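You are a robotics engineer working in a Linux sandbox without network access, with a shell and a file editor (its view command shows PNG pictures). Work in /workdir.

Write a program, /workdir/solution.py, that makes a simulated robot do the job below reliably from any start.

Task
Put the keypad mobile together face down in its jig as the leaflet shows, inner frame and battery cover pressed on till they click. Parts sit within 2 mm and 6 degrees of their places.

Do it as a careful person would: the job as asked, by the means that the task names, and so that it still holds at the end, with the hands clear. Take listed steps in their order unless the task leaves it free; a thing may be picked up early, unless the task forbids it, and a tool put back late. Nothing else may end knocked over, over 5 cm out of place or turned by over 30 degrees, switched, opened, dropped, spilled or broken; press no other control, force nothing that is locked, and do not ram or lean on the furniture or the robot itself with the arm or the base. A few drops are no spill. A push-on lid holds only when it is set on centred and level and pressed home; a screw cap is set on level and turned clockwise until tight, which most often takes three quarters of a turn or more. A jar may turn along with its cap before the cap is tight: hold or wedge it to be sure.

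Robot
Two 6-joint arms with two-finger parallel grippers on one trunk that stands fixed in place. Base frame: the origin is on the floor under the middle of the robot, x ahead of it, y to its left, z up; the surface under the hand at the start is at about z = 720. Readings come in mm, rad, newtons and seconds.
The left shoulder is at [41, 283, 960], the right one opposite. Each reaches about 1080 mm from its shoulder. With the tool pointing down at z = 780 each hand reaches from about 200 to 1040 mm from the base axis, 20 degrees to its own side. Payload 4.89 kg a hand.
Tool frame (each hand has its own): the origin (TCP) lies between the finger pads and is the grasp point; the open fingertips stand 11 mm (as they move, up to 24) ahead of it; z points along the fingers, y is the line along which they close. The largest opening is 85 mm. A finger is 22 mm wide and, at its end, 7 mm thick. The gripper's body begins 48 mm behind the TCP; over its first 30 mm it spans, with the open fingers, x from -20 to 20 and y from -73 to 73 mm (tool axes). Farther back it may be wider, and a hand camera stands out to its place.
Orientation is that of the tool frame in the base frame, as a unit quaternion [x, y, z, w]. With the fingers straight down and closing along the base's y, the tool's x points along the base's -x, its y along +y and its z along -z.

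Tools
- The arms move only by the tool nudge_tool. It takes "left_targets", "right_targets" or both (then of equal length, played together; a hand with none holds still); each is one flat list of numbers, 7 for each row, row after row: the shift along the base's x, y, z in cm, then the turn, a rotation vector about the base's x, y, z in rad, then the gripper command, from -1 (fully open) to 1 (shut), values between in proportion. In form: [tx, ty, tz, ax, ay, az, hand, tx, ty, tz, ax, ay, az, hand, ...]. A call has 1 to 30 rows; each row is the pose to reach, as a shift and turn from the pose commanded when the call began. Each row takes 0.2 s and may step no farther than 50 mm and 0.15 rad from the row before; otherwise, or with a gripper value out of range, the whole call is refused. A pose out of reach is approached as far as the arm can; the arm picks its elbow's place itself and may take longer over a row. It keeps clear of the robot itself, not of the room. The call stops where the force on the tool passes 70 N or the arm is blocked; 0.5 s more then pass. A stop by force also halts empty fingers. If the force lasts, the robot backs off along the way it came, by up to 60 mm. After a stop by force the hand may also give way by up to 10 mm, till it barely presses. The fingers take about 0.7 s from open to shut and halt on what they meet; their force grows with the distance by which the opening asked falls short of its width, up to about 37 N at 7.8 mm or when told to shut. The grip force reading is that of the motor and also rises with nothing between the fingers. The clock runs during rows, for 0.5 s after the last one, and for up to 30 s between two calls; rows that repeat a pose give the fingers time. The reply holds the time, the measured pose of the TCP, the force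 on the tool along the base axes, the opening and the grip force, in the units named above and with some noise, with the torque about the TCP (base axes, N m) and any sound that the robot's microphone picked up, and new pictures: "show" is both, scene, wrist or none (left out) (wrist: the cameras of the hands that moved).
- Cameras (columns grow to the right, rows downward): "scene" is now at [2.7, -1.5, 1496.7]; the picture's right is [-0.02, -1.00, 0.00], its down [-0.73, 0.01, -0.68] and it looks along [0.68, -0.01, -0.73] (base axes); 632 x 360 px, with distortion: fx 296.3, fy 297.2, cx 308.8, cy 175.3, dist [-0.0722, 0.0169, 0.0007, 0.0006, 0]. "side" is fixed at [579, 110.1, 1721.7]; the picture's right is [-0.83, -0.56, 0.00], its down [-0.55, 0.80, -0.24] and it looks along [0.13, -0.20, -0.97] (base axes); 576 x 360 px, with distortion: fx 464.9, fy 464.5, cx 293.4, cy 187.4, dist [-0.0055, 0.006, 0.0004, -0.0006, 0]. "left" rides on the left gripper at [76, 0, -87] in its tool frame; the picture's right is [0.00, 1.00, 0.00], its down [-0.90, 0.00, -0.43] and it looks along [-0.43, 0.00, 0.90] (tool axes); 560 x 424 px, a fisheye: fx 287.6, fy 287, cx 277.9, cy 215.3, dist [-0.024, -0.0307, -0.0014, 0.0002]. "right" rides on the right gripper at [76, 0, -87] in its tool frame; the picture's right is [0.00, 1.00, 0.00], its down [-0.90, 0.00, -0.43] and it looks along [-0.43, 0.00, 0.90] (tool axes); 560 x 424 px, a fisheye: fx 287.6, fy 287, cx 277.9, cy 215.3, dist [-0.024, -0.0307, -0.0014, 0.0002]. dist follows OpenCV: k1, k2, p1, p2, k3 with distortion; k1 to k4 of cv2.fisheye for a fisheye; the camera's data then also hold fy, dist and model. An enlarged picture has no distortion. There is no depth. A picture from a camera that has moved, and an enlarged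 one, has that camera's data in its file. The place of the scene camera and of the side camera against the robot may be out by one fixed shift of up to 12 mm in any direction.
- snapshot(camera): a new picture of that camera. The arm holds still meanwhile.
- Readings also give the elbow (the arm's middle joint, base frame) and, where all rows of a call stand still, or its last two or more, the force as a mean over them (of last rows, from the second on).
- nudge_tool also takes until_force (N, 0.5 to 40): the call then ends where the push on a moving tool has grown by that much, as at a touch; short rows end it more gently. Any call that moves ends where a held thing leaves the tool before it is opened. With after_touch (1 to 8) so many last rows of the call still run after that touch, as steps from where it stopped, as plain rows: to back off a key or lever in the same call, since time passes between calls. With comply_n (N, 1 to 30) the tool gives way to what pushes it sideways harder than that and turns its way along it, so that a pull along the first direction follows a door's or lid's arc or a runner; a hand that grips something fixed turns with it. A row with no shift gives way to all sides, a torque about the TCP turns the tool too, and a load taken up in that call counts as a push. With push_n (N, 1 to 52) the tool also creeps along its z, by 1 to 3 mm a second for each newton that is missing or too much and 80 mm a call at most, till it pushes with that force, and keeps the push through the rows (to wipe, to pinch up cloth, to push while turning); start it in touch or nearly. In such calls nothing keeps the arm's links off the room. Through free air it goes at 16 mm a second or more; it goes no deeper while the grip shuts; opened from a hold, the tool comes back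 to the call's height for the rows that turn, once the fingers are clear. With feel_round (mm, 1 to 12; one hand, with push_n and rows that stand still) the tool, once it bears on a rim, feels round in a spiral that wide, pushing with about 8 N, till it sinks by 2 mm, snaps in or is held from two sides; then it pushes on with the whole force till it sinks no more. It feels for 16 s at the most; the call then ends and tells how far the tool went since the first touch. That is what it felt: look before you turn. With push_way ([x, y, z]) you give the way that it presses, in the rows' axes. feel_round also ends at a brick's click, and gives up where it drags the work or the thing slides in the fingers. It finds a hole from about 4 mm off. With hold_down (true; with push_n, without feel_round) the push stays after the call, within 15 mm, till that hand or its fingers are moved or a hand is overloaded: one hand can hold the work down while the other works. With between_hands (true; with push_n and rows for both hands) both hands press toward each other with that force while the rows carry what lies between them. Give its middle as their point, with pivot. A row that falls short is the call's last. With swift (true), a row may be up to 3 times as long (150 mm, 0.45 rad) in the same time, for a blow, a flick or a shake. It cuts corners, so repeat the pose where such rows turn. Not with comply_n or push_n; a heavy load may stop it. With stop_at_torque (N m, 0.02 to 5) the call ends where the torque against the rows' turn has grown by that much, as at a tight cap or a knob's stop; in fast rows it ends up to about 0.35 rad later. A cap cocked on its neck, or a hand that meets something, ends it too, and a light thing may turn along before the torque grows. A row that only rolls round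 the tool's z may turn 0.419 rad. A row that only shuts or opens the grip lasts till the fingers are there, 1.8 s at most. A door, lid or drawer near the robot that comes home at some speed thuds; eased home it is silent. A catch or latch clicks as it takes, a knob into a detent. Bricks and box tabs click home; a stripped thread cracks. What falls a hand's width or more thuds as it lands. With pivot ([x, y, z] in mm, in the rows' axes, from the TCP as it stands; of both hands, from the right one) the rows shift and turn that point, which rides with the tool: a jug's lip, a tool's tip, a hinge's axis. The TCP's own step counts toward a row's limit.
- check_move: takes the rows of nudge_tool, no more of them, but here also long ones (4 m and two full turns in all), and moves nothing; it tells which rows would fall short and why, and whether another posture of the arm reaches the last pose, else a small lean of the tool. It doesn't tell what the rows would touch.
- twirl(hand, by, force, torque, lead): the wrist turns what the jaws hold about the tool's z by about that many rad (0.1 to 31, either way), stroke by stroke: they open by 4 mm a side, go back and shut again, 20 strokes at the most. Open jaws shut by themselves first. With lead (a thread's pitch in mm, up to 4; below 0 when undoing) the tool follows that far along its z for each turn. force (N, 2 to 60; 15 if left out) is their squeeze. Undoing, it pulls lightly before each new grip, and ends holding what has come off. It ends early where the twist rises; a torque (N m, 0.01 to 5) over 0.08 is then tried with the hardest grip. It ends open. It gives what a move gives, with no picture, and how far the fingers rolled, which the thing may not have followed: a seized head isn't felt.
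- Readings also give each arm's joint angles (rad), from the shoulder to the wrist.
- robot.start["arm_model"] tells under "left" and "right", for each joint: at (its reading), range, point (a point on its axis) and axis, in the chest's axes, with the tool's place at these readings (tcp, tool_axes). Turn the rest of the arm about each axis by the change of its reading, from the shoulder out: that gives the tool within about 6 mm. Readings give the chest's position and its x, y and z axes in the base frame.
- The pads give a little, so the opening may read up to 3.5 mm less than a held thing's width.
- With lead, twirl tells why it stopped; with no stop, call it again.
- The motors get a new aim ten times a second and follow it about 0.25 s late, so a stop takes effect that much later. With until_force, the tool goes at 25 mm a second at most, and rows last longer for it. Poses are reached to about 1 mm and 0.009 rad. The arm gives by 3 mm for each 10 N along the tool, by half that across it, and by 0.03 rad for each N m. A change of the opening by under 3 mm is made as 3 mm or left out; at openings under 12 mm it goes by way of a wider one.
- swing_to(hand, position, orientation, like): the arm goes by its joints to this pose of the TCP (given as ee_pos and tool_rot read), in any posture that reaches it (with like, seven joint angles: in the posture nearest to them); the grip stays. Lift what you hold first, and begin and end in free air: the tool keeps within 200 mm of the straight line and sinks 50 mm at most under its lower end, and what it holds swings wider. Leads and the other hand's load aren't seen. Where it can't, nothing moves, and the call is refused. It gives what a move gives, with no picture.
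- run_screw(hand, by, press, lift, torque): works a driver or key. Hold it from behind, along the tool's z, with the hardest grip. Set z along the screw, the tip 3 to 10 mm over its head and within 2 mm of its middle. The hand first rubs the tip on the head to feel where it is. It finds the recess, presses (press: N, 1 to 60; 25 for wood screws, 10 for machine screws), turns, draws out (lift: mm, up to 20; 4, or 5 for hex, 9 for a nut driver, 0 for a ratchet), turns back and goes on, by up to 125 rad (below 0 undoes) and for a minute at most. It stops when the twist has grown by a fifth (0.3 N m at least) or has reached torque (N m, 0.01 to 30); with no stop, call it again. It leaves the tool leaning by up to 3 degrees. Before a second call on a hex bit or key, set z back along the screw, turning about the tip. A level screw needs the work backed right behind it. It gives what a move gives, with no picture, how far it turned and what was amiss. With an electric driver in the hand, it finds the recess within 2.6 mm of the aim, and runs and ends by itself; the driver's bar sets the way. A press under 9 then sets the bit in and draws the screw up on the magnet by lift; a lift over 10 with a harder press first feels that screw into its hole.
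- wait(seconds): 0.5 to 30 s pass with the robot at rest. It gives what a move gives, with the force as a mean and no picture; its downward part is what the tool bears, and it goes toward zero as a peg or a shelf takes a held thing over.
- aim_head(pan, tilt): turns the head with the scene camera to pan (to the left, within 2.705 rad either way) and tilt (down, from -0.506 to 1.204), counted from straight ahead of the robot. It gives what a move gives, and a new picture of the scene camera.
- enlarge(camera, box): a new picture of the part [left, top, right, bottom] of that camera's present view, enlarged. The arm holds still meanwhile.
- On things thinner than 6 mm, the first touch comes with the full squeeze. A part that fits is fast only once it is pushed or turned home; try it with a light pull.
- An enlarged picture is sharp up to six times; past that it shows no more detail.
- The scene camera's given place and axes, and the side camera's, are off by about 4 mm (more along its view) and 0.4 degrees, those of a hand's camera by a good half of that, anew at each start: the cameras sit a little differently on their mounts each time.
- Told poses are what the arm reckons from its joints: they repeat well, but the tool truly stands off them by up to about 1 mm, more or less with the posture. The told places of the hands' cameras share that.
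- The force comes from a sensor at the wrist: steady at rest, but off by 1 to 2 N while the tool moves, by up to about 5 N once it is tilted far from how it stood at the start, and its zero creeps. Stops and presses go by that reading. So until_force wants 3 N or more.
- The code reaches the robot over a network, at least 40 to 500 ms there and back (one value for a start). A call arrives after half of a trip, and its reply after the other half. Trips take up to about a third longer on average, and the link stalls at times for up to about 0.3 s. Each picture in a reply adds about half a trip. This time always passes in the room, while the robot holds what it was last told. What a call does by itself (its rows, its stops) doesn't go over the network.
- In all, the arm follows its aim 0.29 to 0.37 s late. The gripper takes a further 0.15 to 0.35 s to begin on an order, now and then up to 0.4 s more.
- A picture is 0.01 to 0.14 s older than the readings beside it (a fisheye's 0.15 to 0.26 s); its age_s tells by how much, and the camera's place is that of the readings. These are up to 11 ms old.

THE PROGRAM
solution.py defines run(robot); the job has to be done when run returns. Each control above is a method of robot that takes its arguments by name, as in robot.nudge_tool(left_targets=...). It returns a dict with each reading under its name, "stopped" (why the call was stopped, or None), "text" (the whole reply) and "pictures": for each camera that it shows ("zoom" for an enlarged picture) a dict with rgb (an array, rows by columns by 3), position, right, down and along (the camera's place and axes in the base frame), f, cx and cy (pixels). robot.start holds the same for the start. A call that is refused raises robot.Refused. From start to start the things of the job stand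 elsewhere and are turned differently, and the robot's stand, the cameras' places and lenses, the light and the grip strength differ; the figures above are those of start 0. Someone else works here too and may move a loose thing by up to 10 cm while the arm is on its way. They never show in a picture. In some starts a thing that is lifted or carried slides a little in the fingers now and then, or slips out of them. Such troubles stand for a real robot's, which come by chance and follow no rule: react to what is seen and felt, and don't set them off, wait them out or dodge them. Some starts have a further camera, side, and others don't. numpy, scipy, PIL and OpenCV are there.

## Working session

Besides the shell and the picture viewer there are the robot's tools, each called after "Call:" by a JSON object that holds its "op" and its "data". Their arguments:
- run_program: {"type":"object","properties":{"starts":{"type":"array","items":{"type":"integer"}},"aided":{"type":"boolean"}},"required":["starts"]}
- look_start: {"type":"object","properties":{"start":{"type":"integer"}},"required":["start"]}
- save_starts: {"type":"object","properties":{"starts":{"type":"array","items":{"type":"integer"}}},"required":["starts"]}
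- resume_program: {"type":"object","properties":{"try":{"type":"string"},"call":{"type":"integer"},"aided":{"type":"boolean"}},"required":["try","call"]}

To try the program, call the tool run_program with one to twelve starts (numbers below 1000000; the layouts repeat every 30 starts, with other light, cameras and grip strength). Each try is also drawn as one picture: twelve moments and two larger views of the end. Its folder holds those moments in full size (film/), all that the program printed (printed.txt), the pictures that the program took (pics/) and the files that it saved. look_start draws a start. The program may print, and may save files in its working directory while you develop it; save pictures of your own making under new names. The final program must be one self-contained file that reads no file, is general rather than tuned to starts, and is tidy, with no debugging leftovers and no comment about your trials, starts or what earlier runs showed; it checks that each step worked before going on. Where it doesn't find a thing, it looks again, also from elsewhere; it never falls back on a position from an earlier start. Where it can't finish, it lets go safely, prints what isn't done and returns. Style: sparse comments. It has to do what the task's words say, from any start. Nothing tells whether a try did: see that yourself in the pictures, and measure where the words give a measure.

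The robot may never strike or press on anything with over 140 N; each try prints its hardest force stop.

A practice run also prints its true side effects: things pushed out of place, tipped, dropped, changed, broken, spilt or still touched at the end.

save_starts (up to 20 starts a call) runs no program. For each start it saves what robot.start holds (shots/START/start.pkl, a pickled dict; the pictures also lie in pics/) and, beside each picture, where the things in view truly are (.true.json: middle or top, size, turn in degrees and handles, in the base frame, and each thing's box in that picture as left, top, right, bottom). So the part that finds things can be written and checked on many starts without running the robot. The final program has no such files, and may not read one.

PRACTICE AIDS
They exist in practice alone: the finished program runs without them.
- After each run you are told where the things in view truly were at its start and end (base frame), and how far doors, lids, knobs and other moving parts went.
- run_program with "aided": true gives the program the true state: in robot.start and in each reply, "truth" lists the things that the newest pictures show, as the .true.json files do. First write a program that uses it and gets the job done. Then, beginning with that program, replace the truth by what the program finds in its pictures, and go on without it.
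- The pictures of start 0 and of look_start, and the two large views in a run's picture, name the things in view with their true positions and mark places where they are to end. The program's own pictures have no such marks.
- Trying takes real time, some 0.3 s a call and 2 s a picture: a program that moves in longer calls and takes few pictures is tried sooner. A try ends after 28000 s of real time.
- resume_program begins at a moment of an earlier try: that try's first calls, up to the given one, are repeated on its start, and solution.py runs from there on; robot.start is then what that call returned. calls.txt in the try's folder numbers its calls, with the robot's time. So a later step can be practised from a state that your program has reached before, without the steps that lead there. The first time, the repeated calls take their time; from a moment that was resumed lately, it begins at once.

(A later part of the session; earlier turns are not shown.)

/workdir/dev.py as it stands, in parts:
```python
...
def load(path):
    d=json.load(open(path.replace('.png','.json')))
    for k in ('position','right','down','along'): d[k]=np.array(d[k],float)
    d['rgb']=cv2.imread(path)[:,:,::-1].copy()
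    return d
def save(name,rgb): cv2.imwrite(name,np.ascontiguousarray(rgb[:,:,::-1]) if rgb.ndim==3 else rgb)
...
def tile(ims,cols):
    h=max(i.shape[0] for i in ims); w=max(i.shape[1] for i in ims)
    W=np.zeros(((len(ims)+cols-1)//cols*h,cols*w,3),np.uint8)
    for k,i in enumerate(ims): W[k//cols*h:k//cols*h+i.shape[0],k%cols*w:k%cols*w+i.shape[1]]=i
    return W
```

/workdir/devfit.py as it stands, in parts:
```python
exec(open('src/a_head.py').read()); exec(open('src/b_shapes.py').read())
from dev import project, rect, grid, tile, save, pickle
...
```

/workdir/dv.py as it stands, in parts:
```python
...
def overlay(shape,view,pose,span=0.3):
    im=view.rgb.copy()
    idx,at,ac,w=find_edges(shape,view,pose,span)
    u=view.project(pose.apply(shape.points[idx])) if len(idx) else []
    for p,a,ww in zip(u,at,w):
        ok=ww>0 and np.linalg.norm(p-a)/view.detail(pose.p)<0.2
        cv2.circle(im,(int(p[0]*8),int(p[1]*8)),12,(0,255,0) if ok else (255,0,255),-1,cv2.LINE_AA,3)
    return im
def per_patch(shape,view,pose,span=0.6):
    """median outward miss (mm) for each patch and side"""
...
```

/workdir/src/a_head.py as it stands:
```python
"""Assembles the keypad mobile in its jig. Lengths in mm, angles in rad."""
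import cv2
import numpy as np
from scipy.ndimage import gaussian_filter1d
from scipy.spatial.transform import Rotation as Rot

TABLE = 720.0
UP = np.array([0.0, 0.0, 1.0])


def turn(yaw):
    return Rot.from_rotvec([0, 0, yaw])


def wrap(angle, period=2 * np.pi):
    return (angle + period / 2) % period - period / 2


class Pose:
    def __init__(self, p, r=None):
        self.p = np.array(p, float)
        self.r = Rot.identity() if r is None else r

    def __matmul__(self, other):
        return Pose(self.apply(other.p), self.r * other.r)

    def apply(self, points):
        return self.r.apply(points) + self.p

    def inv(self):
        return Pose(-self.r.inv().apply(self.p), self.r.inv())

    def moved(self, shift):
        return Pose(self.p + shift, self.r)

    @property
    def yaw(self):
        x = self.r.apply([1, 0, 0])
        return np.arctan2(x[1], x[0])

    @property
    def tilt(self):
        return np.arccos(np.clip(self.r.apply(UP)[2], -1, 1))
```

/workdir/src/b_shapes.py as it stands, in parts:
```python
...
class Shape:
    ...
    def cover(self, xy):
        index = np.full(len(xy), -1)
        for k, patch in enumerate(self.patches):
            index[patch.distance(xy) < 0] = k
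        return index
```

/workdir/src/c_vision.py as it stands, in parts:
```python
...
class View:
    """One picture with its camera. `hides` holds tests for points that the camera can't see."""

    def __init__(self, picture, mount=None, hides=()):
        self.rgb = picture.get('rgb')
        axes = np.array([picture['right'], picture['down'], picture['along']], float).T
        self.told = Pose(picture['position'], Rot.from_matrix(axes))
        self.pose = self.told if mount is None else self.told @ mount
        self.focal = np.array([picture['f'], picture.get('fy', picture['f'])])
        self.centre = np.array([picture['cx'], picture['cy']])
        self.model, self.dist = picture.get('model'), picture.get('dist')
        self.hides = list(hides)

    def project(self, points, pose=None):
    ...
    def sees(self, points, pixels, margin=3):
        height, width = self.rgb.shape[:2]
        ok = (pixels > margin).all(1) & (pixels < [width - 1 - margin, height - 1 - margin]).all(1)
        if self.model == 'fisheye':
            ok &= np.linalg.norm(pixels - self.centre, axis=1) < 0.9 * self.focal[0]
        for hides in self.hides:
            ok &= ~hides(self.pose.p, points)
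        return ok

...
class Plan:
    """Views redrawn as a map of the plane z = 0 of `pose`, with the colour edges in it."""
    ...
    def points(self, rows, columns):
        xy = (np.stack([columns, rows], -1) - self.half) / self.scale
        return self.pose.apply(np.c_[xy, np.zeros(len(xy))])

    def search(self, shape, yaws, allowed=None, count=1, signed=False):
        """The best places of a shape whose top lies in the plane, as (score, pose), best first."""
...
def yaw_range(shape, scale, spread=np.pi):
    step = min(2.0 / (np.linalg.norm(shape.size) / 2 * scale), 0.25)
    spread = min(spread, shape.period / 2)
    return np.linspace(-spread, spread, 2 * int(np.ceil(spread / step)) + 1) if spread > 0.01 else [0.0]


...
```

View /workdir/tmp/a.png

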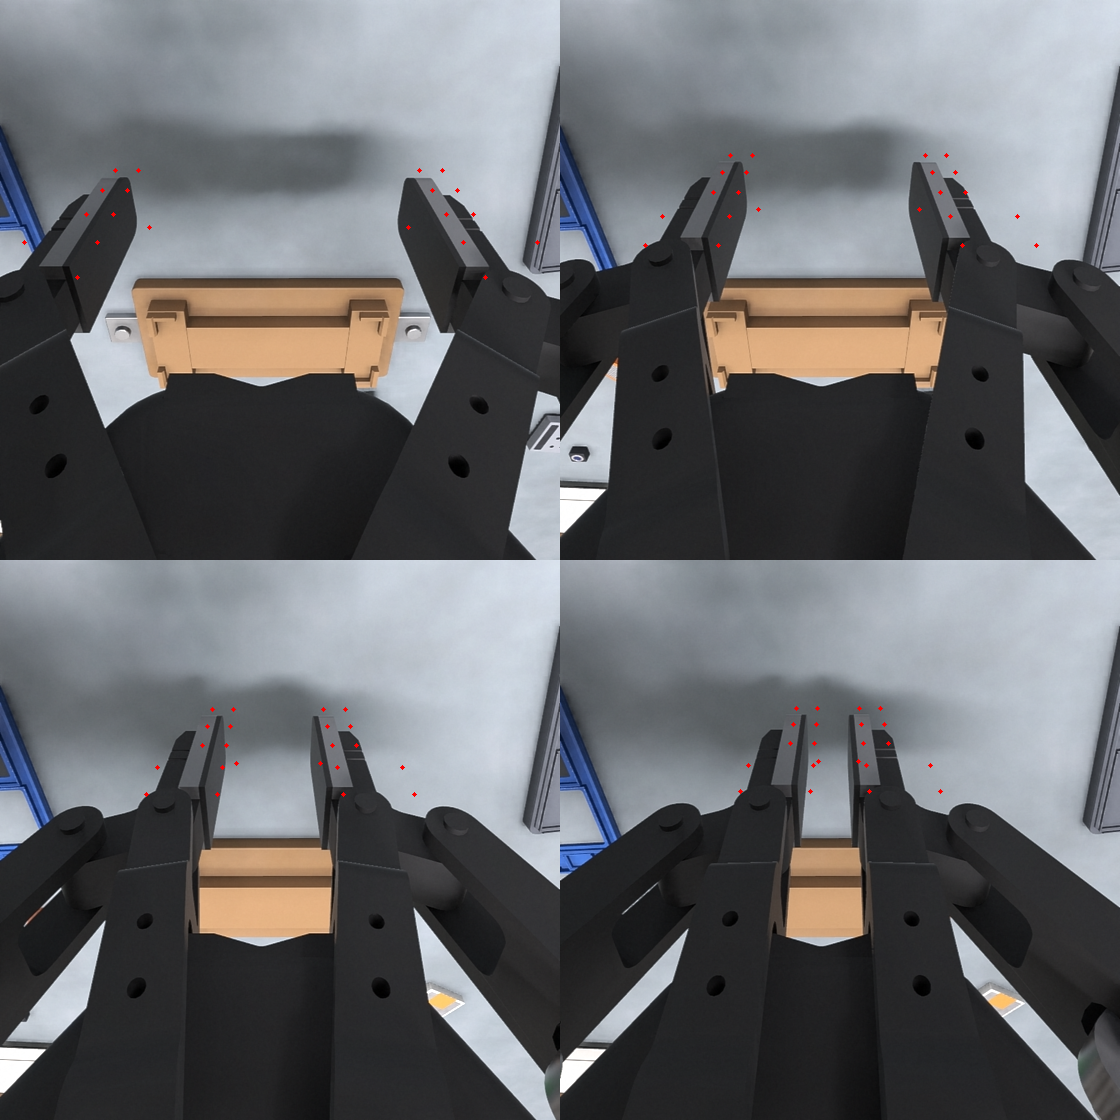

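```bash
cd /workdir; python - <<'E'
s=open('src/a_head.py').read()
s=s.rstrip('\n')+'''


class Box:
    def __init__(self, pose, low, high):
        self.pose, self.low, self.high = pose, np.array(low, float), np.array(high, float)

    def gap(self, points):
        """How far points lie outside the box; below zero inside."""
        local = self.pose.inv().apply(points)
        return np.maximum(self.low - local, local - self.high).max(-1)

    def hides(self, eye, points):
        start = self.pose.inv().apply(eye)
        ray = self.pose.inv().apply(points) - start
        ray[np.abs(ray) < 1e-9] = 1e-9
        a, b = (self.low - start) / ray, (self.high - start) / ray
        enter, leave = np.minimum(a, b).max(1), np.maximum(a, b).min(1)
        return (enter < leave) & (enter < 1) & (leave > 0)

    def corners(self):
        return self.pose.apply(list(product(*zip(self.low, self.high))))


class Trouble(Exception):
    pass
'''
s=s.replace('import cv2\n','from itertools import product\n\nimport cv2\n')
open('src/a_head.py','w').write(s)
s=open('src/c_vision.py').read()
s=s.replace('''`hides` holds tests for points that the camera can't see."""''','''`covers` are boxes that stand in the way."""''')
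s=s.replace('mount=None, hides=()','mount=None, covers=()').replace('self.hides = list(hides)','self.covers = list(covers)')
s=s.replace('''        for hides in self.hides:
            ok &= ~hides(self.pose.p, points)
''','''        for cover in self.covers:
            ok[ok] = ~cover.hides(self.pose.p, points[ok])
''')
open('src/c_vision.py','w').write(s)
E
cat > src/e_arm.py <<'E'


# ---------------------------------------------------------------- the arms

DOWN = Rot.from_quat([0, 1, 0, 0])
FULL_STRETCH = 811.0


def pointing_down(yaw, lean=0.0):
    """The camera lies on the side that faces away from `yaw`; a lean above zero raises it."""
    return turn(yaw) * Rot.from_rotvec([0, lean, 0]) * DOWN


def heading(r):
    y = r.apply([0, 1, 0])
    return np.arctan2(-y[0], y[1])


def tip(width):
    """How far the fingertips stand ahead of the TCP."""
    return np.interp(width, [0, 12, 22.4, 30.4, 36.5, 44.5, 56.4, 62.3, 70.5, 85.1],
                     [24.6, 25, 24.9, 24.2, 23.7, 22.5, 20.5, 19.1, 16.9, 11.5])


def hand_boxes(tool, width):
    half, end = width / 2, tip(width)
    boxes = [Box(tool, [-22, -75, -90], [22, 75, -46])]
    for s in (-1, 1):
        for x, y, z in [(12.5, (half - 1.5, half + 15), (end - 40, end + 1)), (21, (half - 3, 75), (-60, end - 28))]:
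            low, high = sorted(s * np.array(y))
            boxes.append(Box(tool, [-x, low, z[0]], [x, high, z[1]]))
    return boxes


class Arm:
    def __init__(self, robot, side):
        self.robot, self.side = robot, side
        self.mirror = np.array([1, -1 if side == 'left' else 1, 1])
        self.base = np.array(robot.start['arm_model'][side]['point'][0]) + robot.start['chest position']
        self.rest = Pose([380, -520 * self.mirror[1], 1000], DOWN)
        self.read(robot.start)
        self.aim, self.command = self.tool, -1.0
        self.lens = dict(robot.start['pictures'][side])
        self.camera = self.tool.inv() @ View(self.lens).told
        self.mount = None

    def read(self, reply):
        self.tool = Pose(reply[f'{self.side}_ee_pos'], Rot.from_quat(reply[f'{self.side}_tool_rot']))
        self.width = reply[f'{self.side}_width']
        self.force = np.array(reply[f'{self.side}_wrist_force'])
        return reply

    def posture(self, pose):
        """How far the arm stretches for a pose, and the angle of its last joint."""
        x, _, z = pose.r.as_matrix().T * self.mirror
        wrist = (pose.p - self.base) * self.mirror - 242 * z
        pan = np.arctan2(wrist[1], wrist[0]) - np.arcsin(134 / max(np.hypot(*wrist[:2]), 135))
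        out = np.array([np.cos(pan), np.sin(pan), 0])
        lean = np.arctan2(z @ out, -z[2])
        link = out * np.cos(lean) + UP * np.sin(lean)
        elbow_to = wrist - 100 * link
        return np.hypot(elbow_to @ out, elbow_to[2]), np.arctan2(x @ np.cross(link, z), -x @ link)

    def reaches(self, pose, spare=0.0):
        stretch, roll = self.posture(pose)
        return 250 < stretch < FULL_STRETCH - spare and abs(roll) < 3.0 - spare / 50

    def within_reach(self, pose):
        inward = (self.base - pose.p + 242 * pose.r.apply(UP)) * [1, 1, 0]
        inward /= np.linalg.norm(inward)
        for _ in range(6):
            excess = self.posture(pose)[0] - FULL_STRETCH
            if excess > 0:
                pose = pose.moved((excess + 0.5) * inward)
        return pose

    def path(self, goal, step):
        """Poses from here to the goal; the wrist turns the way round that its joint allows."""
        start = self.aim
        short = wrap(heading(goal.r) - heading(start.r))
        rest = (start.r.inv() * turn(-short) * goal.r).as_rotvec()
        for swing in (short, short - np.copysign(2 * np.pi, short)):
            n = int(np.ceil(max(np.linalg.norm(goal.p - start.p) / step,
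                                (abs(swing) + np.linalg.norm(rest)) / 0.13, 1)))
            while True:
                poses = [self.within_reach(Pose(start.p + t * (goal.p - start.p),
                                                turn(t * swing) * start.r * Rot.from_rotvec(t * rest)))
                         for t in np.arange(1, n + 1) / n]
                if np.linalg.norm(np.diff([start.p] + [q.p for q in poses], axis=0), axis=1).max() < 48 or n > 200:
                    break
                n *= 2
            if np.abs(np.diff([self.posture(q)[1] for q in [start] + poses])).max() < 1:
                break
        return poses

    def rows(self, poses, **options):
        flat = []
        for pose in poses:
            flat += [*(pose.p - self.aim.p) / 10, *(pose.r * self.aim.r.inv()).as_rotvec(), self.command]
        reply = self.read(self.robot.nudge_tool(**{f'{self.side}_targets': [float(v) for v in flat]}, **options))
        self.aim = poses[-1]
        off = self.tool.p - self.aim.p
        if np.linalg.norm(off[:2]) > 2 or (self.tool.r * self.aim.r.inv()).magnitude() > 0.02:
            self.aim = self.tool
        elif reply['stopped'] or abs(off[2]) > 1:
            self.aim = self.aim.moved(off * UP)
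        return reply

    def go(self, goal, width=None, step=35.0, hold=0, **options):
        """Returns why the move was stopped, or None."""
        if width is not None:
            self.command = float(np.clip(1 - 2 * width / 85, -1, 1))
        poses = self.path(goal, step)
        poses += poses[-1:] * hold
        while poses:
            count = 30 if (poses[:30][-1].r * self.aim.r.inv()).magnitude() < 0.5 else 22
            stopped = self.rows(poses[:count], **options)['stopped']
            if stopped:
                return stopped
            poses = poses[count:]
        return None

    def settle(self, goal, close=0.45):
        """Goes to a pose and makes up for what the readings show to be left."""
        stopped = self.go(goal, hold=1)
        for _ in range(3):
            off = goal.p - self.tool.p
            if stopped or np.abs(off).max() < close:
                break
            stopped = self.go(self.aim.moved(np.where(np.abs(off) < close, 0, off)), hold=1)
        return stopped

    def jaws(self, width):
        self.go(self.aim, width, hold=2)

    def touch(self, depth, force=3.0):
        """Lowers the hand gently; tells whether it met something."""
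        return self.go(self.aim.moved(-depth * UP), step=1.0, until_force=force) is not None

    def look(self, points):
        """An enlarged picture that holds these points."""
        pixels = View(self.lens).project(points, self.tool @ self.camera)
        size = np.array(self.lens['rgb'].shape[1::-1]) - 1.0
        low, high = np.clip(pixels.min(0) - 8, 0, size - 40), np.clip(pixels.max(0) + 8, 40, size)
        reply = self.robot.enlarge(camera=self.side, box=[*map(float, low), *map(float, high)])
        view = View(reply['pictures']['zoom'], self.mount)
        self.tool = Pose(self.tool.p, view.told.r * self.camera.r.inv())
        view.covers = hand_boxes(self.tool, self.width)
        return view
E
cat > ex6.py <<'E'

def run(robot):
    import pickle
    arms = [Arm(robot, s) for s in ('left', 'right')]
    out = dict(truth=robot.start['truth'], survey=[], cal={})
    T = {t['name'].split()[-1]: t for t in robot.start['truth'] if 'size' in t}
    for arm in arms:
        arm.go(arm.rest)
    for arm in arms:
        y = -205 * arm.mirror[1]
        for x in (605, 890):
            print(arm.go(Pose([x, y, 1000], DOWN), hold=2), arm.tool.p)
            out['survey'].append(vars(arm.look([[x - 76 + a, y + b, TABLE] for a in (-105, 260) for b in (-190, 190)])))
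        if 'board' in T:
            c = np.array(T['board']['centre']) - [100, 0, 0]
            c[2] = 850
            p = arm.within_reach(Pose(c, DOWN)).p
            out['cal'][arm.side] = []
            for yaw in (-1.9, 0, 1.9):
                print(arm.go(Pose(p, pointing_down(yaw)), hold=2), arm.tool.p)
                out['cal'][arm.side].append(vars(arm.look([[c[0] + a, c[1] + b, TABLE] for a in (-65, 65) for b in (-110, 110)])))
        arm.go(arm.rest)
    def plain(v):
        d = dict(v)
        for k in ('told', 'pose'): d[k] = (d[k].p, d[k].r.as_quat())
        d['covers'] = [((b.pose.p, b.pose.r.as_quat()), b.low, b.high) for b in d['covers']]
        return d
    out['survey'] = [plain(v) for v in out['survey']]
    out['cal'] = {k: [plain(v) for v in vs] for k, vs in out['cal'].items()}
    pickle.dump(out, open('survey.pkl', 'wb'))
E
cat src/[a-e]_*.py ex6.py > solution.py; python -c "import solution"; cat >> dv.py <<'E'
def unplain(d):
    v=View.__new__(View); v.__dict__.update(d)
    P=lambda t: Pose(t[0],Rot.from_quat(t[1]))
    v.told=P(d['told']); v.pose=P(d['pose']); v.covers=[Box(P(a),b,c) for a,b,c in d['covers']]
    return v
E
```

```text
(no output)
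```

Call:
{"op": "run_program", "data": {"starts": [2,4,9,13,14], "aided": true}}

```text
start 2: the program ran to its end; ended at 60 s after 24 calls; force stops 0; side effects: none; picture: runs/009_start2/film.png
truly, at the start (base frame, mm): blue front shell middle [747.0, -59.0, 725.0], turned 31.0 degrees; red earpiece middle [942.0, 190.0, 722.0], turned -142.0 degrees; silver charging socket middle [645.0, 174.0, 722.0], turned -68.0 degrees; white display middle [818.0, 121.0, 722.0], turned 126.0 degrees; grey keypad middle [943.0, 329.0, 723.0], turned -33.0 degrees; green main board middle [1010.0, 84.0, 730.0], turned -95.0 degrees; yellow torch lamp middle [830.0, 243.0, 723.0], turned 52.0 degrees; black phone camera middle [713.0, 24.0, 723.0], turned -6.0 degrees; gold vibration motor middle [766.0, 219.0, 723.0], turned 23.0 degrees; orange ringer middle [990.0, 176.0, 723.0], turned -100.0 degrees; keypad mobile battery middle [733.0, 96.0, 723.0], turned -71.0 degrees; grey inner frame middle [771.0, 341.0, 725.0], turned -88.0 degrees; blue battery cover middle [636.0, 272.0, 724.0], turned -85.0 degrees; brown mailer right inner wall middle [772.0, 517.0, 721.0], turned to 0.0 degrees (shut 90.0, open 0.0); brown mailer right front ear middle [687.0, 590.0, 721.0], turned to -0.0 degrees (shut 90.0, open 0.0); brown mailer right wall top middle [772.0, 549.0, 721.0], turned to 0.0 degrees (shut 90.0, open 0.0)
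truly, at the end (base frame, mm): blue front shell middle [747.0, -59.0, 725.0], turned 31.0 degrees; red earpiece middle [942.0, 190.0, 722.0], turned -142.0 degrees; silver charging socket middle [645.0, 174.0, 722.0], turned -68.0 degrees; white display middle [818.0, 121.0, 722.0], turned 126.0 degrees; grey keypad middle [943.0, 329.0, 723.0], turned -33.0 degrees; green main board middle [1010.0, 84.0, 730.0], turned -95.0 degrees; yellow torch lamp middle [830.0, 243.0, 723.0], turned 52.0 degrees; black phone camera middle [713.0, 24.0, 723.0], turned -6.0 degrees; gold vibration motor middle [766.0, 219.0, 723.0], turned 23.0 degrees; orange ringer middle [990.0, 176.0, 723.0], turned -100.0 degrees; keypad mobile battery middle [733.0, 96.0, 723.0], turned -71.0 degrees; grey inner frame middle [771.0, 341.0, 725.0], turned -88.0 degrees; blue battery cover middle [636.0, 272.0, 724.0], turned -85.0 degrees; brown mailer right front ear middle [687.0, 590.0, 721.0], turned to -0.0 degrees (shut 90.0, open 0.0)
truly, parts that move: brown mailer right inner wall turns from 90 (shut) to 0 (open) degrees: 0 at the start, 0 to 0 on the way, 0 at the end; brown mailer right front ear turns from 90 (shut) to 0 (open) degrees: -0 at the start, -0 to -0 on the way, -0 at the end; brown mailer right wall top turns from 90 (shut) to 0 (open) degrees: 0 at the start, 0 to 0 on the way, 0 at the end
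None [ 605.   204.8 1000.1]
None [ 890.1  204.4 1000.1]
None [905.8  85.3 849.9]
None [905.6  85.2 850. ]
None [905.8  85.5 849.8]
None [ 605.1 -204.9 1000.4]
None [ 889.6 -204.7  999.8]
None [842.4  43.9 849.6]
None [842.5  44.  849.8]
None [842.3  44.1 849.6]

start 4: the program ran to its end; ended at 61 s after 24 calls; force stops 0; side effects: none; picture: runs/009_start4/film.png
truly, at the start (base frame, mm): blue front shell middle [691.0, 56.0, 725.0], turned -122.0 degrees; red earpiece middle [742.0, -69.0, 722.0], turned 152.0 degrees; silver charging socket middle [600.0, -61.0, 722.0], turned 74.0 degrees; white display middle [789.0, 208.0, 722.0], turned 70.0 degrees; grey keypad middle [938.0, 223.0, 723.0], turned -87.0 degrees; green main board middle [962.0, 119.0, 730.0], turned -102.0 degrees; yellow torch lamp middle [825.0, -83.0, 723.0], turned -113.0 degrees; black phone camera middle [868.0, 182.0, 723.0], turned -21.0 degrees; gold vibration motor middle [868.0, -110.0, 723.0], turned -29.0 degrees; orange ringer middle [749.0, -142.0, 723.0], turned -131.0 degrees; keypad mobile battery middle [822.0, -133.0, 723.0], turned 91.0 degrees; grey inner frame middle [962.0, -71.0, 725.0], turned 112.0 degrees; blue battery cover middle [671.0, 244.0, 724.0], turned -116.0 degrees; brown mailer right inner wall middle [722.0, 467.0, 721.0], turned to 0.0 degrees (shut 90.0, open 0.0); return label middle [873.0, 405.0, 795.0], turned -90.0 degrees; brown mailer right wall top middle [722.0, 499.0, 721.0], turned to 0.0 degrees (shut 90.0, open 0.0)
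truly, at the end (base frame, mm): blue front shell middle [691.0, 56.0, 725.0], turned -122.0 degrees; red earpiece middle [742.0, -69.0, 722.0], turned 152.0 degrees; silver charging socket middle [600.0, -61.0, 722.0], turned 74.0 degrees; white display middle [789.0, 208.0, 722.0], turned 70.0 degrees; grey keypad middle [938.0, 223.0, 723.0], turned -87.0 degrees; green main board middle [962.0, 119.0, 730.0], turned -102.0 degrees; yellow torch lamp middle [825.0, -83.0, 723.0], turned -113.0 degrees; black phone camera middle [868.0, 182.0, 723.0], turned -21.0 degrees; gold vibration motor middle [868.0, -110.0, 723.0], turned -29.0 degrees; orange ringer middle [749.0, -142.0, 723.0], turned -131.0 degrees; keypad mobile battery middle [822.0, -133.0, 723.0], turned 91.0 degrees; grey inner frame middle [962.0, -71.0, 725.0], turned 112.0 degrees; blue battery cover middle [671.0, 244.0, 724.0], turned -116.0 degrees; brown mailer right front ear middle [637.0, 540.0, 721.0], turned to -0.0 degrees (shut 90.0, open 0.0); brown mailer front wall middle [636.0, 660.0, 721.0], turned to 0.0 degrees (shut 90.0, open 0.0); brown mailer right outer wall middle [722.0, 532.0, 721.0], turned to -0.0 degrees (shut 90.0, open 0.0)
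truly, parts that move: brown mailer right inner wall turns from 90 (shut) to 0 (open) degrees: 0 at the start, 0 to 0 on the way, 0 at the end; brown mailer right wall top turns from 90 (shut) to 0 (open) degrees: 0 at the start, 0 to 0 on the way, 0 at the end; brown mailer right front ear turns from 90 (shut) to 0 (open) degrees: -0 at the start, -0 to -0 on the way, -0 at the end; brown mailer front wall turns from 90 (shut) to 0 (open) degrees: 0 at the start, 0 to 0 on the way, 0 at the end; brown mailer right outer wall turns from 90 (shut) to 0 (open) degrees: -0 at the start, -0 to -0 on the way, -0 at the end
None [605.2 205.2 999.7]
None [ 890.3  204.9 1000. ]
None [862.1 118.8 850.3]
None [862.  118.7 850.5]
None [861.7 118.5 849.5]
None [ 604.7 -204.6  999.9]
None [ 890.3 -205.2  999.9]
None [814.8  87.7 850.2]
None [815.   87.2 850.1]
None [814.7  87.5 850.1]

start 9: the program ran to its end; ended at 54 s after 24 calls; force stops 0; side effects: none; picture: runs/009_start9/film.png
truly, at the start (base frame, mm): blue front shell middle [650.0, -234.0, 725.0], turned -119.0 degrees; red earpiece middle [844.0, 127.0, 722.0], turned -140.0 degrees; silver charging socket middle [555.0, -35.0, 722.0], turned -91.0 degrees; white display middle [610.0, -92.0, 722.0], turned -115.0 degrees; grey keypad middle [834.0, 71.0, 723.0], turned 20.0 degrees; green main board middle [857.0, -67.0, 730.0], turned -95.0 degrees; yellow torch lamp middle [803.0, -5.0, 723.0], turned 72.0 degrees; black phone camera middle [682.0, 23.0, 723.0], turned -143.0 degrees; gold vibration motor middle [749.0, -239.0, 723.0], turned 130.0 degrees; orange ringer middle [805.0, -168.0, 723.0], turned 102.0 degrees; keypad mobile battery middle [759.0, -298.0, 723.0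], turned -35.0 degrees; grey inner frame middle [489.0, 7.0, 725.0], turned -83.0 degrees; blue battery cover middle [599.0, 189.0, 724.0], turned 50.0 degrees; return label middle [773.0, 255.0, 795.0], turned -90.0 degrees; brown mailer right inner wall middle [622.0, 317.0, 721.0], turned to 0.0 degrees (shut 90.0, open 0.0); label feeder middle [816.0, 255.0, 757.0], turned -90.0 degrees
truly, at the end (base frame, mm): blue front shell middle [650.0, -234.0, 725.0], turned -119.0 degrees; red earpiece middle [844.0, 127.0, 722.0], turned -140.0 degrees; silver charging socket middle [555.0, -35.0, 722.0], turned -91.0 degrees; white display middle [610.0, -92.0, 722.0], turned -115.0 degrees; grey keypad middle [834.0, 71.0, 723.0], turned 20.0 degrees; green main board middle [857.0, -67.0, 730.0], turned -95.0 degrees; yellow torch lamp middle [803.0, -5.0, 723.0], turned 72.0 degrees; black phone camera middle [682.0, 23.0, 723.0], turned -143.0 degrees; gold vibration motor middle [749.0, -239.0, 723.0], turned 130.0 degrees; orange ringer middle [805.0, -168.0, 723.0], turned 102.0 degrees; keypad mobile battery middle [759.0, -298.0, 723.0], turned -35.0 degrees; grey inner frame middle [489.0, 7.0, 725.0], turned -83.0 degrees; blue battery cover middle [599.0, 189.0, 724.0], turned 50.0 degrees; brown mailer front wall middle [536.0, 510.0, 721.0], turned to 0.0 degrees (shut 90.0, open 0.0); brown mailer left front ear middle [537.0, 630.0, 721.0], turned to -0.0 degrees (shut 90.0, open 0.0); brown mailer right front ear middle [537.0, 390.0, 721.0], turned to -0.0 degrees (shut 90.0, open 0.0)
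truly, parts that move: brown mailer right inner wall turns from 90 (shut) to 0 (open) degrees: 0 at the start, 0 to 0 on the way, 0 at the end; brown mailer front wall turns from 90 (shut) to 0 (open) degrees: 0 at the start, 0 to 0 on the way, 0 at the end; brown mailer left front ear turns from 90 (shut) to 0 (open) degrees: -0 at the start, -0 to -0 on the way, -0 at the end; brown mailer right front ear turns from 90 (shut) to 0 (open) degrees: -0 at the start, -0 to -0 on the way, -0 at the end; brown mailer right wall top turns from 90 (shut) to 0 (open) degrees: 0 at the start, 0 to 0 on the way, 0 at the end; brown mailer right lid wing turns from 90 (shut) to 0 (open) degrees: 0 at the start, 0 to 0 on the way, 0 at the end
None [ 604.8  204.7 1000.1]
None [ 889.8  205.1 1000. ]
None [757.  -66.9 849.5]
None [756.7 -66.8 850. ]
None [756.5 -66.9 849.7]
None [ 604.9 -204.9  999.9]
None [ 890.5 -204.9  999.9]
None [756.9 -67.2 849.7]
None [756.9 -67.1 849.9]
None [757.  -66.9 849.9]

start 13: the program ran to its end; ended at 56 s after 24 calls; force stops 0; side effects: none; picture: runs/009_start13/film.png
truly, at the start (base frame, mm): blue front shell middle [763.0, 21.0, 725.0], turned -146.0 degrees; red earpiece middle [766.0, 106.0, 722.0], turned -14.0 degrees; silver charging socket middle [811.0, -125.0, 722.0], turned -144.0 degrees; white display middle [933.0, 164.0, 722.0], turned -89.0 degrees; grey keypad middle [1000.0, -117.0, 723.0], turned 27.0 degrees; green main board middle [997.0, 54.0, 730.0], turned -95.0 degrees; yellow torch lamp middle [812.0, -81.0, 723.0], turned -110.0 degrees; black phone camera middle [638.0, 17.0, 723.0], turned 37.0 degrees; gold vibration motor middle [1007.0, -265.0, 723.0], turned 175.0 degrees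; orange ringer middle [888.0, -98.0, 723.0], turned 132.0 degrees; keypad mobile battery middle [892.0, -164.0, 723.0], turned -30.0 degrees; grey inner frame middle [701.0, -181.0, 725.0], turned 140.0 degrees; blue battery cover middle [772.0, 191.0, 724.0], turned 150.0 degrees
truly, at the end (base frame, mm): blue front shell middle [763.0, 21.0, 725.0], turned -146.0 degrees; red earpiece middle [766.0, 106.0, 722.0], turned -14.0 degrees; silver charging socket middle [811.0, -125.0, 722.0], turned -144.0 degrees; white display middle [933.0, 164.0, 722.0], turned -89.0 degrees; grey keypad middle [1000.0, -117.0, 723.0], turned 27.0 degrees; green main board middle [997.0, 54.0, 730.0], turned -95.0 degrees; yellow torch lamp middle [812.0, -81.0, 723.0], turned -110.0 degrees; black phone camera middle [638.0, 17.0, 723.0], turned 37.0 degrees; gold vibration motor middle [1007.0, -265.0, 723.0], turned 175.0 degrees; orange ringer middle [888.0, -98.0, 723.0], turned 132.0 degrees; keypad mobile battery middle [892.0, -164.0, 723.0], turned -30.0 degrees; grey inner frame middle [701.0, -181.0, 725.0], turned 140.0 degrees; blue battery cover middle [772.0, 191.0, 724.0], turned 150.0 degrees; brown mailer right front ear middle [687.0, 490.0, 721.0], turned to -0.0 degrees (shut 90.0, open 0.0); brown mailer front wall middle [686.0, 610.0, 721.0], turned to 0.0 degrees (shut 90.0, open 0.0)
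truly, parts that move: brown mailer right front ear turns from 90 (shut) to 0 (open) degrees: -0 at the start, -0 to -0 on the way, -0 at the end; brown mailer front wall turns from 90 (shut) to 0 (open) degrees: 0 at the start, 0 to 0 on the way, 0 at the end; brown mailer right inner wall turns from 90 (shut) to 0 (open) degrees: 0 at the start, 0 to 0 on the way, 0 at the end; brown mailer right wall top turns from 90 (shut) to 0 (open) degrees: 0 at the start, 0 to 0 on the way, 0 at the end
None [ 605.2  205.2 1000.5]
None [890.1 204.6 999.7]
None [893.4  55.6 850. ]
None [893.5  55.6 849.8]
None [893.5  55.5 850.4]
None [ 604.5 -204.6  999.8]
None [ 890.1 -205.3  999.6]
None [851.4  27.9 849.4]
None [851.5  28.4 849.9]
None [851.5  28.2 849.7]

start 14: the program ran to its end; ended at 60 s after 25 calls; force stops 0; side effects: none; picture: runs/009_start14/film.png
truly, at the start (base frame, mm): blue front shell middle [568.0, 58.0, 725.0], turned 63.0 degrees; red earpiece middle [754.0, -87.0, 722.0], turned 146.0 degrees; silver charging socket middle [701.0, 401.0, 722.0], turned 18.0 degrees; white display middle [891.0, 266.0, 722.0], turned 94.0 degrees; grey keypad middle [725.0, 277.0, 723.0], turned 83.0 degrees; green main board middle [861.0, 163.0, 730.0], turned -53.0 degrees; yellow torch lamp middle [718.0, -8.0, 723.0], turned 176.0 degrees; black phone camera middle [675.0, 54.0, 723.0], turned 59.0 degrees; gold vibration motor middle [805.0, -67.0, 723.0], turned -150.0 degrees; orange ringer middle [671.0, -50.0, 723.0], turned 65.0 degrees; keypad mobile battery middle [866.0, -29.0, 723.0], turned -140.0 degrees; grey inner frame middle [644.0, -114.0, 725.0], turned 2.0 degrees; blue battery cover middle [570.0, 281.0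, 724.0], turned -96.0 degrees; return label middle [773.0, 455.0, 795.0], turned -90.0 degrees; brown mailer right inner wall middle [622.0, 517.0, 721.0], turned to 0.0 degrees (shut 90.0, open 0.0); brown mailer right wall top middle [622.0, 549.0, 721.0], turned to 0.0 degrees (shut 90.0, open 0.0)
truly, at the end (base frame, mm): blue front shell middle [568.0, 58.0, 725.0], turned 63.0 degrees; red earpiece middle [754.0, -87.0, 722.0], turned 146.0 degrees; silver charging socket middle [701.0, 401.0, 722.0], turned 18.0 degrees; white display middle [891.0, 266.0, 722.0], turned 94.0 degrees; grey keypad middle [725.0, 277.0, 723.0], turned 83.0 degrees; green main board middle [861.0, 163.0, 730.0], turned -53.0 degrees; yellow torch lamp middle [718.0, -8.0, 723.0], turned 176.0 degrees; black phone camera middle [675.0, 54.0, 723.0], turned 59.0 degrees; gold vibration motor middle [805.0, -67.0, 723.0], turned -150.0 degrees; orange ringer middle [671.0, -50.0, 723.0], turned 65.0 degrees; keypad mobile battery middle [866.0, -29.0, 723.0], turned -140.0 degrees; grey inner frame middle [644.0, -114.0, 725.0], turned 2.0 degrees; blue battery cover middle [570.0, 281.0, 724.0], turned -96.0 degrees; brown mailer right front ear middle [537.0, 590.0, 721.0], turned to -0.0 degrees (shut 90.0, open 0.0); brown mailer right inner wall middle [622.0, 517.0, 721.0], turned to 0.0 degrees (shut 90.0, open 0.0); brown mailer right wall top middle [622.0, 549.0, 721.0], turned to 0.0 degrees (shut 90.0, open 0.0)
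truly, parts that move: brown mailer right inner wall turns from 90 (shut) to 0 (open) degrees: 0 at the start, 0 to 0 on the way, 0 at the end; brown mailer right wall top turns from 90 (shut) to 0 (open) degrees: 0 at the start, 0 to 0 on the way, 0 at the end; brown mailer right front ear turns from 90 (shut) to 0 (open) degrees: -0 at the start, -0 to -0 on the way, -0 at the end
None [604.6 205.  999.9]
None [ 890.1  205.1 1000.1]
None [760.7 162.7 849.8]
None [760.6 162.6 849.8]
None [760.5 162.5 849.8]
None [ 604.5 -204.5 1000.1]
None [ 890.  -204.3 1000. ]
None [758.5 162.  849.7]
None [759.1 162.3 850. ]
None [759.  162.4 849.8]
```

```bash
ls /workdir/runs
```

```text
002_start0
003_start0
004_start0
005_start0
006_start0
007_start0
008_start0
009_start13
009_start14
009_start2
009_start4
009_start9
```

```bash
cd /workdir; cat > tmp/v1.py <<'E'
import sys; sys.path.insert(0,'/workdir')
from dv import *
ims=[]
for s in (2,4,9,13,14):
    d=pickle.load(open(f'runs/009_start{s}/survey.pkl','rb'))
    V=[unplain(v) for v in d['survey']]
    print([round(v.focal[0]) for v in V])
    t0=time.time()
    pl=Plan(V,Pose([770,0,724],turn(-np.pi/2)),[500,380],0.75); print(time.time()-t0)
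    ims.append(pl.rgb.astype(np.uint8)[::-1])
save('tmp/a.png',tile(ims,2))
E
python tmp/v1.py
```

```text
[381, 381, 382, 382]
0.30472373962402344
[379, 380, 380, 380]
0.27487659454345703
[381, 380, 382, 381]
0.26622819900512695
[382, 381, 380, 380]
0.25783610343933105
[381, 380, 382, 381]
0.26609277725219727
```

View /workdir/tmp/a.png

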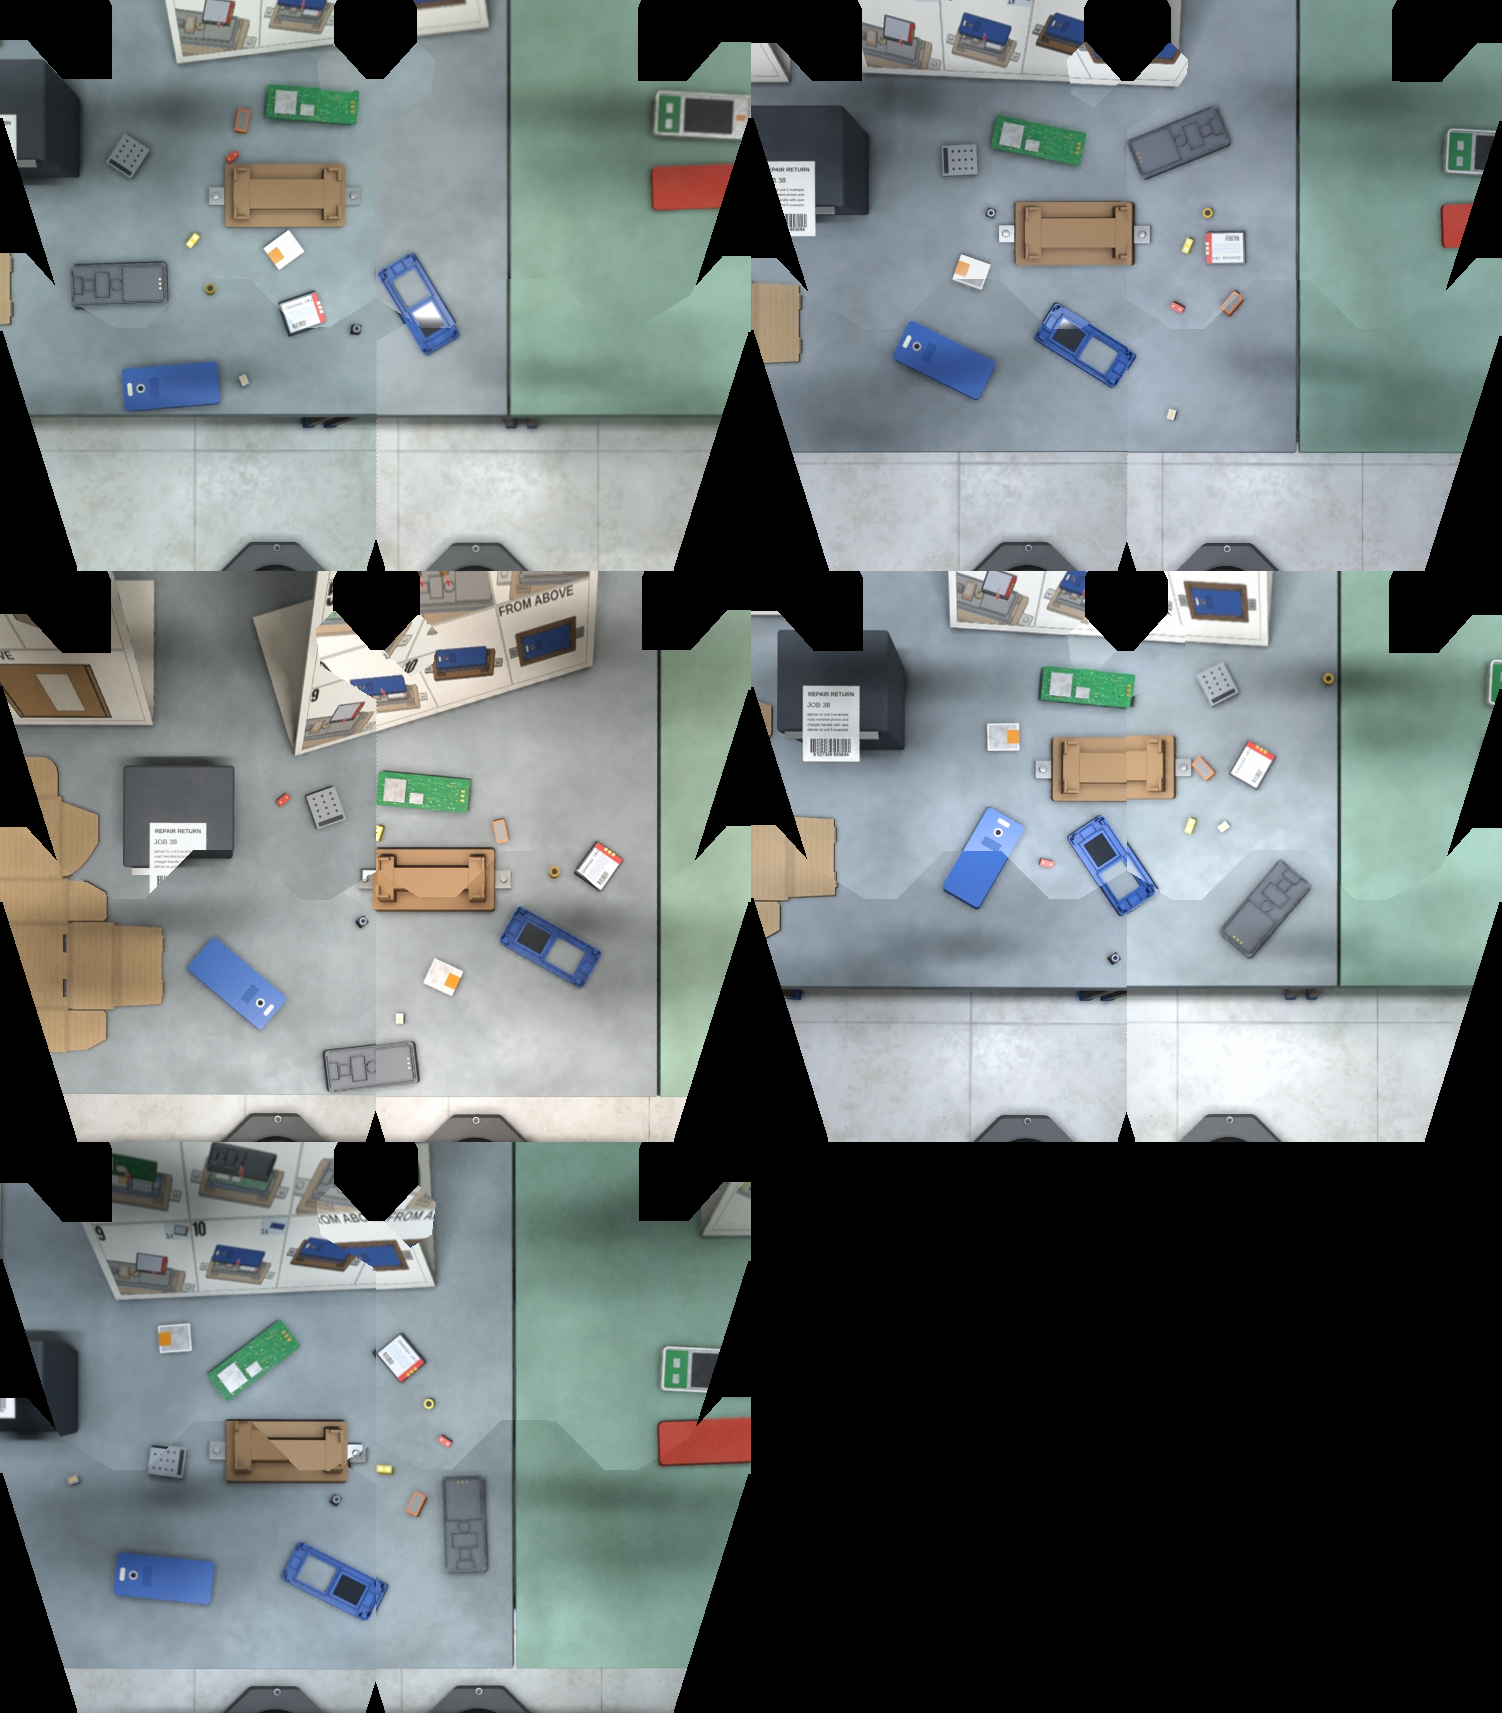

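```bash
cd /workdir; cat > tmp/j1.py <<'E'
import sys; sys.path.insert(0,'/workdir')
from dv import *
np.set_printoptions(precision=2,suppress=True,linewidth=200)
ims=[]
for s in (2,4,9,13,14):
    d=pickle.load(open(f'runs/009_start{s}/survey.pkl','rb'))
    V=[unplain(v) for v in d['survey']]
    pl=Plan(V,Pose([770,0,728]),[330,450],0.4)
    t0=time.time()
    r=pl.search(JIG,np.pi/2+yaw_range(JIG,0.4),count=3,signed=True)
    print(s,[(round(a,2),b.p.round(),round(np.degrees(b.yaw))) for a,b in r],time.time()-t0)
    for side,vs in d['cal'].items():
        C=[unplain(v) for v in vs]
        pose,sup,inv,m=fit(JIG,C,r[0][1],[5,5,2,.003,.003,.05,3,3,3,.004,.004,.004],spans=(6,3,1.5,.7,.4),mount=Pose([0,0,0]))
        print('   ',side,pose.p,'%.2f'%np.degrees(pose.yaw),'%.2f %.2f'%(sup,inv),m.p,m.r.as_rotvec()*1000, [per_patch(JIG,v,pose)[0] for v in C])
        if side=='left' and s in (2,9): ims+=[overlay(JIG,v,pose) for v in C]
save('tmp/a.png',tile(ims,3))
E
python tmp/j1.py
```

```text
2 [(0.91, array([888., 122., 720.]), 90), (0.39, array([890.,  75., 720.]), 90), (0.36, array([925., 158., 720.]), 174)] 1.6767868995666504
    left [890.1  119.6  721.44] 90.13 0.57 1.00 [-0.4   0.26  3.38] [-2.96 -0.62 -0.28] [array([-0.82,  0.02,  0.12,  0.09]), array([-0.1 ,   nan,  0.07,   nan]), array([  nan, -0.15,  0.99,  0.02])]
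    right [888.09 117.78 720.7 ] 90.06 0.74 1.00 [-1.5   1.81  2.33] [-1.09 -3.28 -1.55] [array([-0.04, -0.  ,   nan,  0.04]), array([0.12, 0.  , 1.23,  nan]), array([  nan, -0.05,   nan,  0.05])]
4 [(0.86, array([840.,  68., 720.]), 90), (0.42, array([840., 118., 720.]), 90), (0.39, array([840.,  18., 720.]), 90)] 1.694523811340332
    left [841.43  71.35 721.71] 90.12 0.59 1.00 [1.04 1.09 4.6 ] [-2.06  1.31  0.46] [array([-0.98,   nan,  0.8 ,  0.  ]), array([ nan, 0.14, 0.01,  nan]), array([ 0.  , -0.93, -0.11,  1.01])]
    right [838.97  70.33 722.61] 89.93 0.92 1.00 [0.39 0.99 6.82] [-5.   -0.88 -0.53] [array([ 0.67,  0.52, -0.04,  0.02]), array([  nan,  0.04, -0.04,   nan]), array([-0.01, -0.08,  0.08,  0.09])]
9 [(0.71, array([738., -80., 720.]), 90), (0.38, array([860., 262., 720.]), 90), (0.33, array([640., 360., 720.]), 87)] 1.6973497867584229
    left [739.74 -80.   722.  ] 89.73 0.68 1.00 [ 2.48 -0.59  4.68] [1.36 2.32 0.79] [array([-0.  , -0.22,   nan, -0.2 ]), array([ 0.1 , -0.3 ,   nan,  0.13]), array([-0.18,  0.22, -0.61, -0.01])]
    right [739.1  -79.08 722.23] 89.95 0.61 1.00 [-0.39 -0.04  5.61] [-1.37  0.81  0.4 ] [array([ 0.05, -0.18,   nan,  0.04]), array([-0.69,  0.16,   nan,  0.08]), array([-0.16, -0.11,   nan, -0.04])]
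13 [(0.83, array([885.,  22., 720.]), 90), (0.43, array([888., -25., 720.]), 93), (0.35, array([885.,  72., 720.]), 90)] 1.7407948970794678
    left [885.95  23.79 718.82] 89.72 0.64 1.00 [-0.3   0.93 -2.46] [-2.39  0.85  0.4 ] [array([-0.08,   nan, -0.08,  0.02]), array([0.04, 0.05, 0.01,  nan]), array([-0.11, -0.12, -0.1 ,  0.01])]
    right [886.57  23.77 719.72] 90.01 0.59 1.00 [-1.16 -0.5  -1.16] [-0.11  0.74  0.56] [array([-0.09,  0.  , -0.09,  0.03]), array([-0.05, -0.34,  0.42,   nan]), array([0.05, 0.28, 0.18, 0.24])]
14 [(0.77, array([738., 120., 720.]), 90), (0.36, array([ 792., -412.,  720.]), 0), (0.31, array([740.,  58., 720.]), 93)] 1.6864690780639648
    left [739.31 121.01 722.62] 89.85 0.63 1.00 [-0.33  0.75  6.56] [-2.06 -0.58 -0.25] [array([-0.03,   nan,   nan,  0.02]), array([-0.07,  0.61,   nan,   nan]), array([-0.01, -0.13,   nan, -0.01])]
    right [739.79 120.22 721.79] 90.10 0.60 1.00 [2.95 1.48 5.04] [-3.26  3.29  1.22] [array([-0.08,   nan,  1.19,  0.03]), array([ nan, 0.05, 0.  ,  nan]), array([ 0.05,   nan, -0.46, -0.02])]
```

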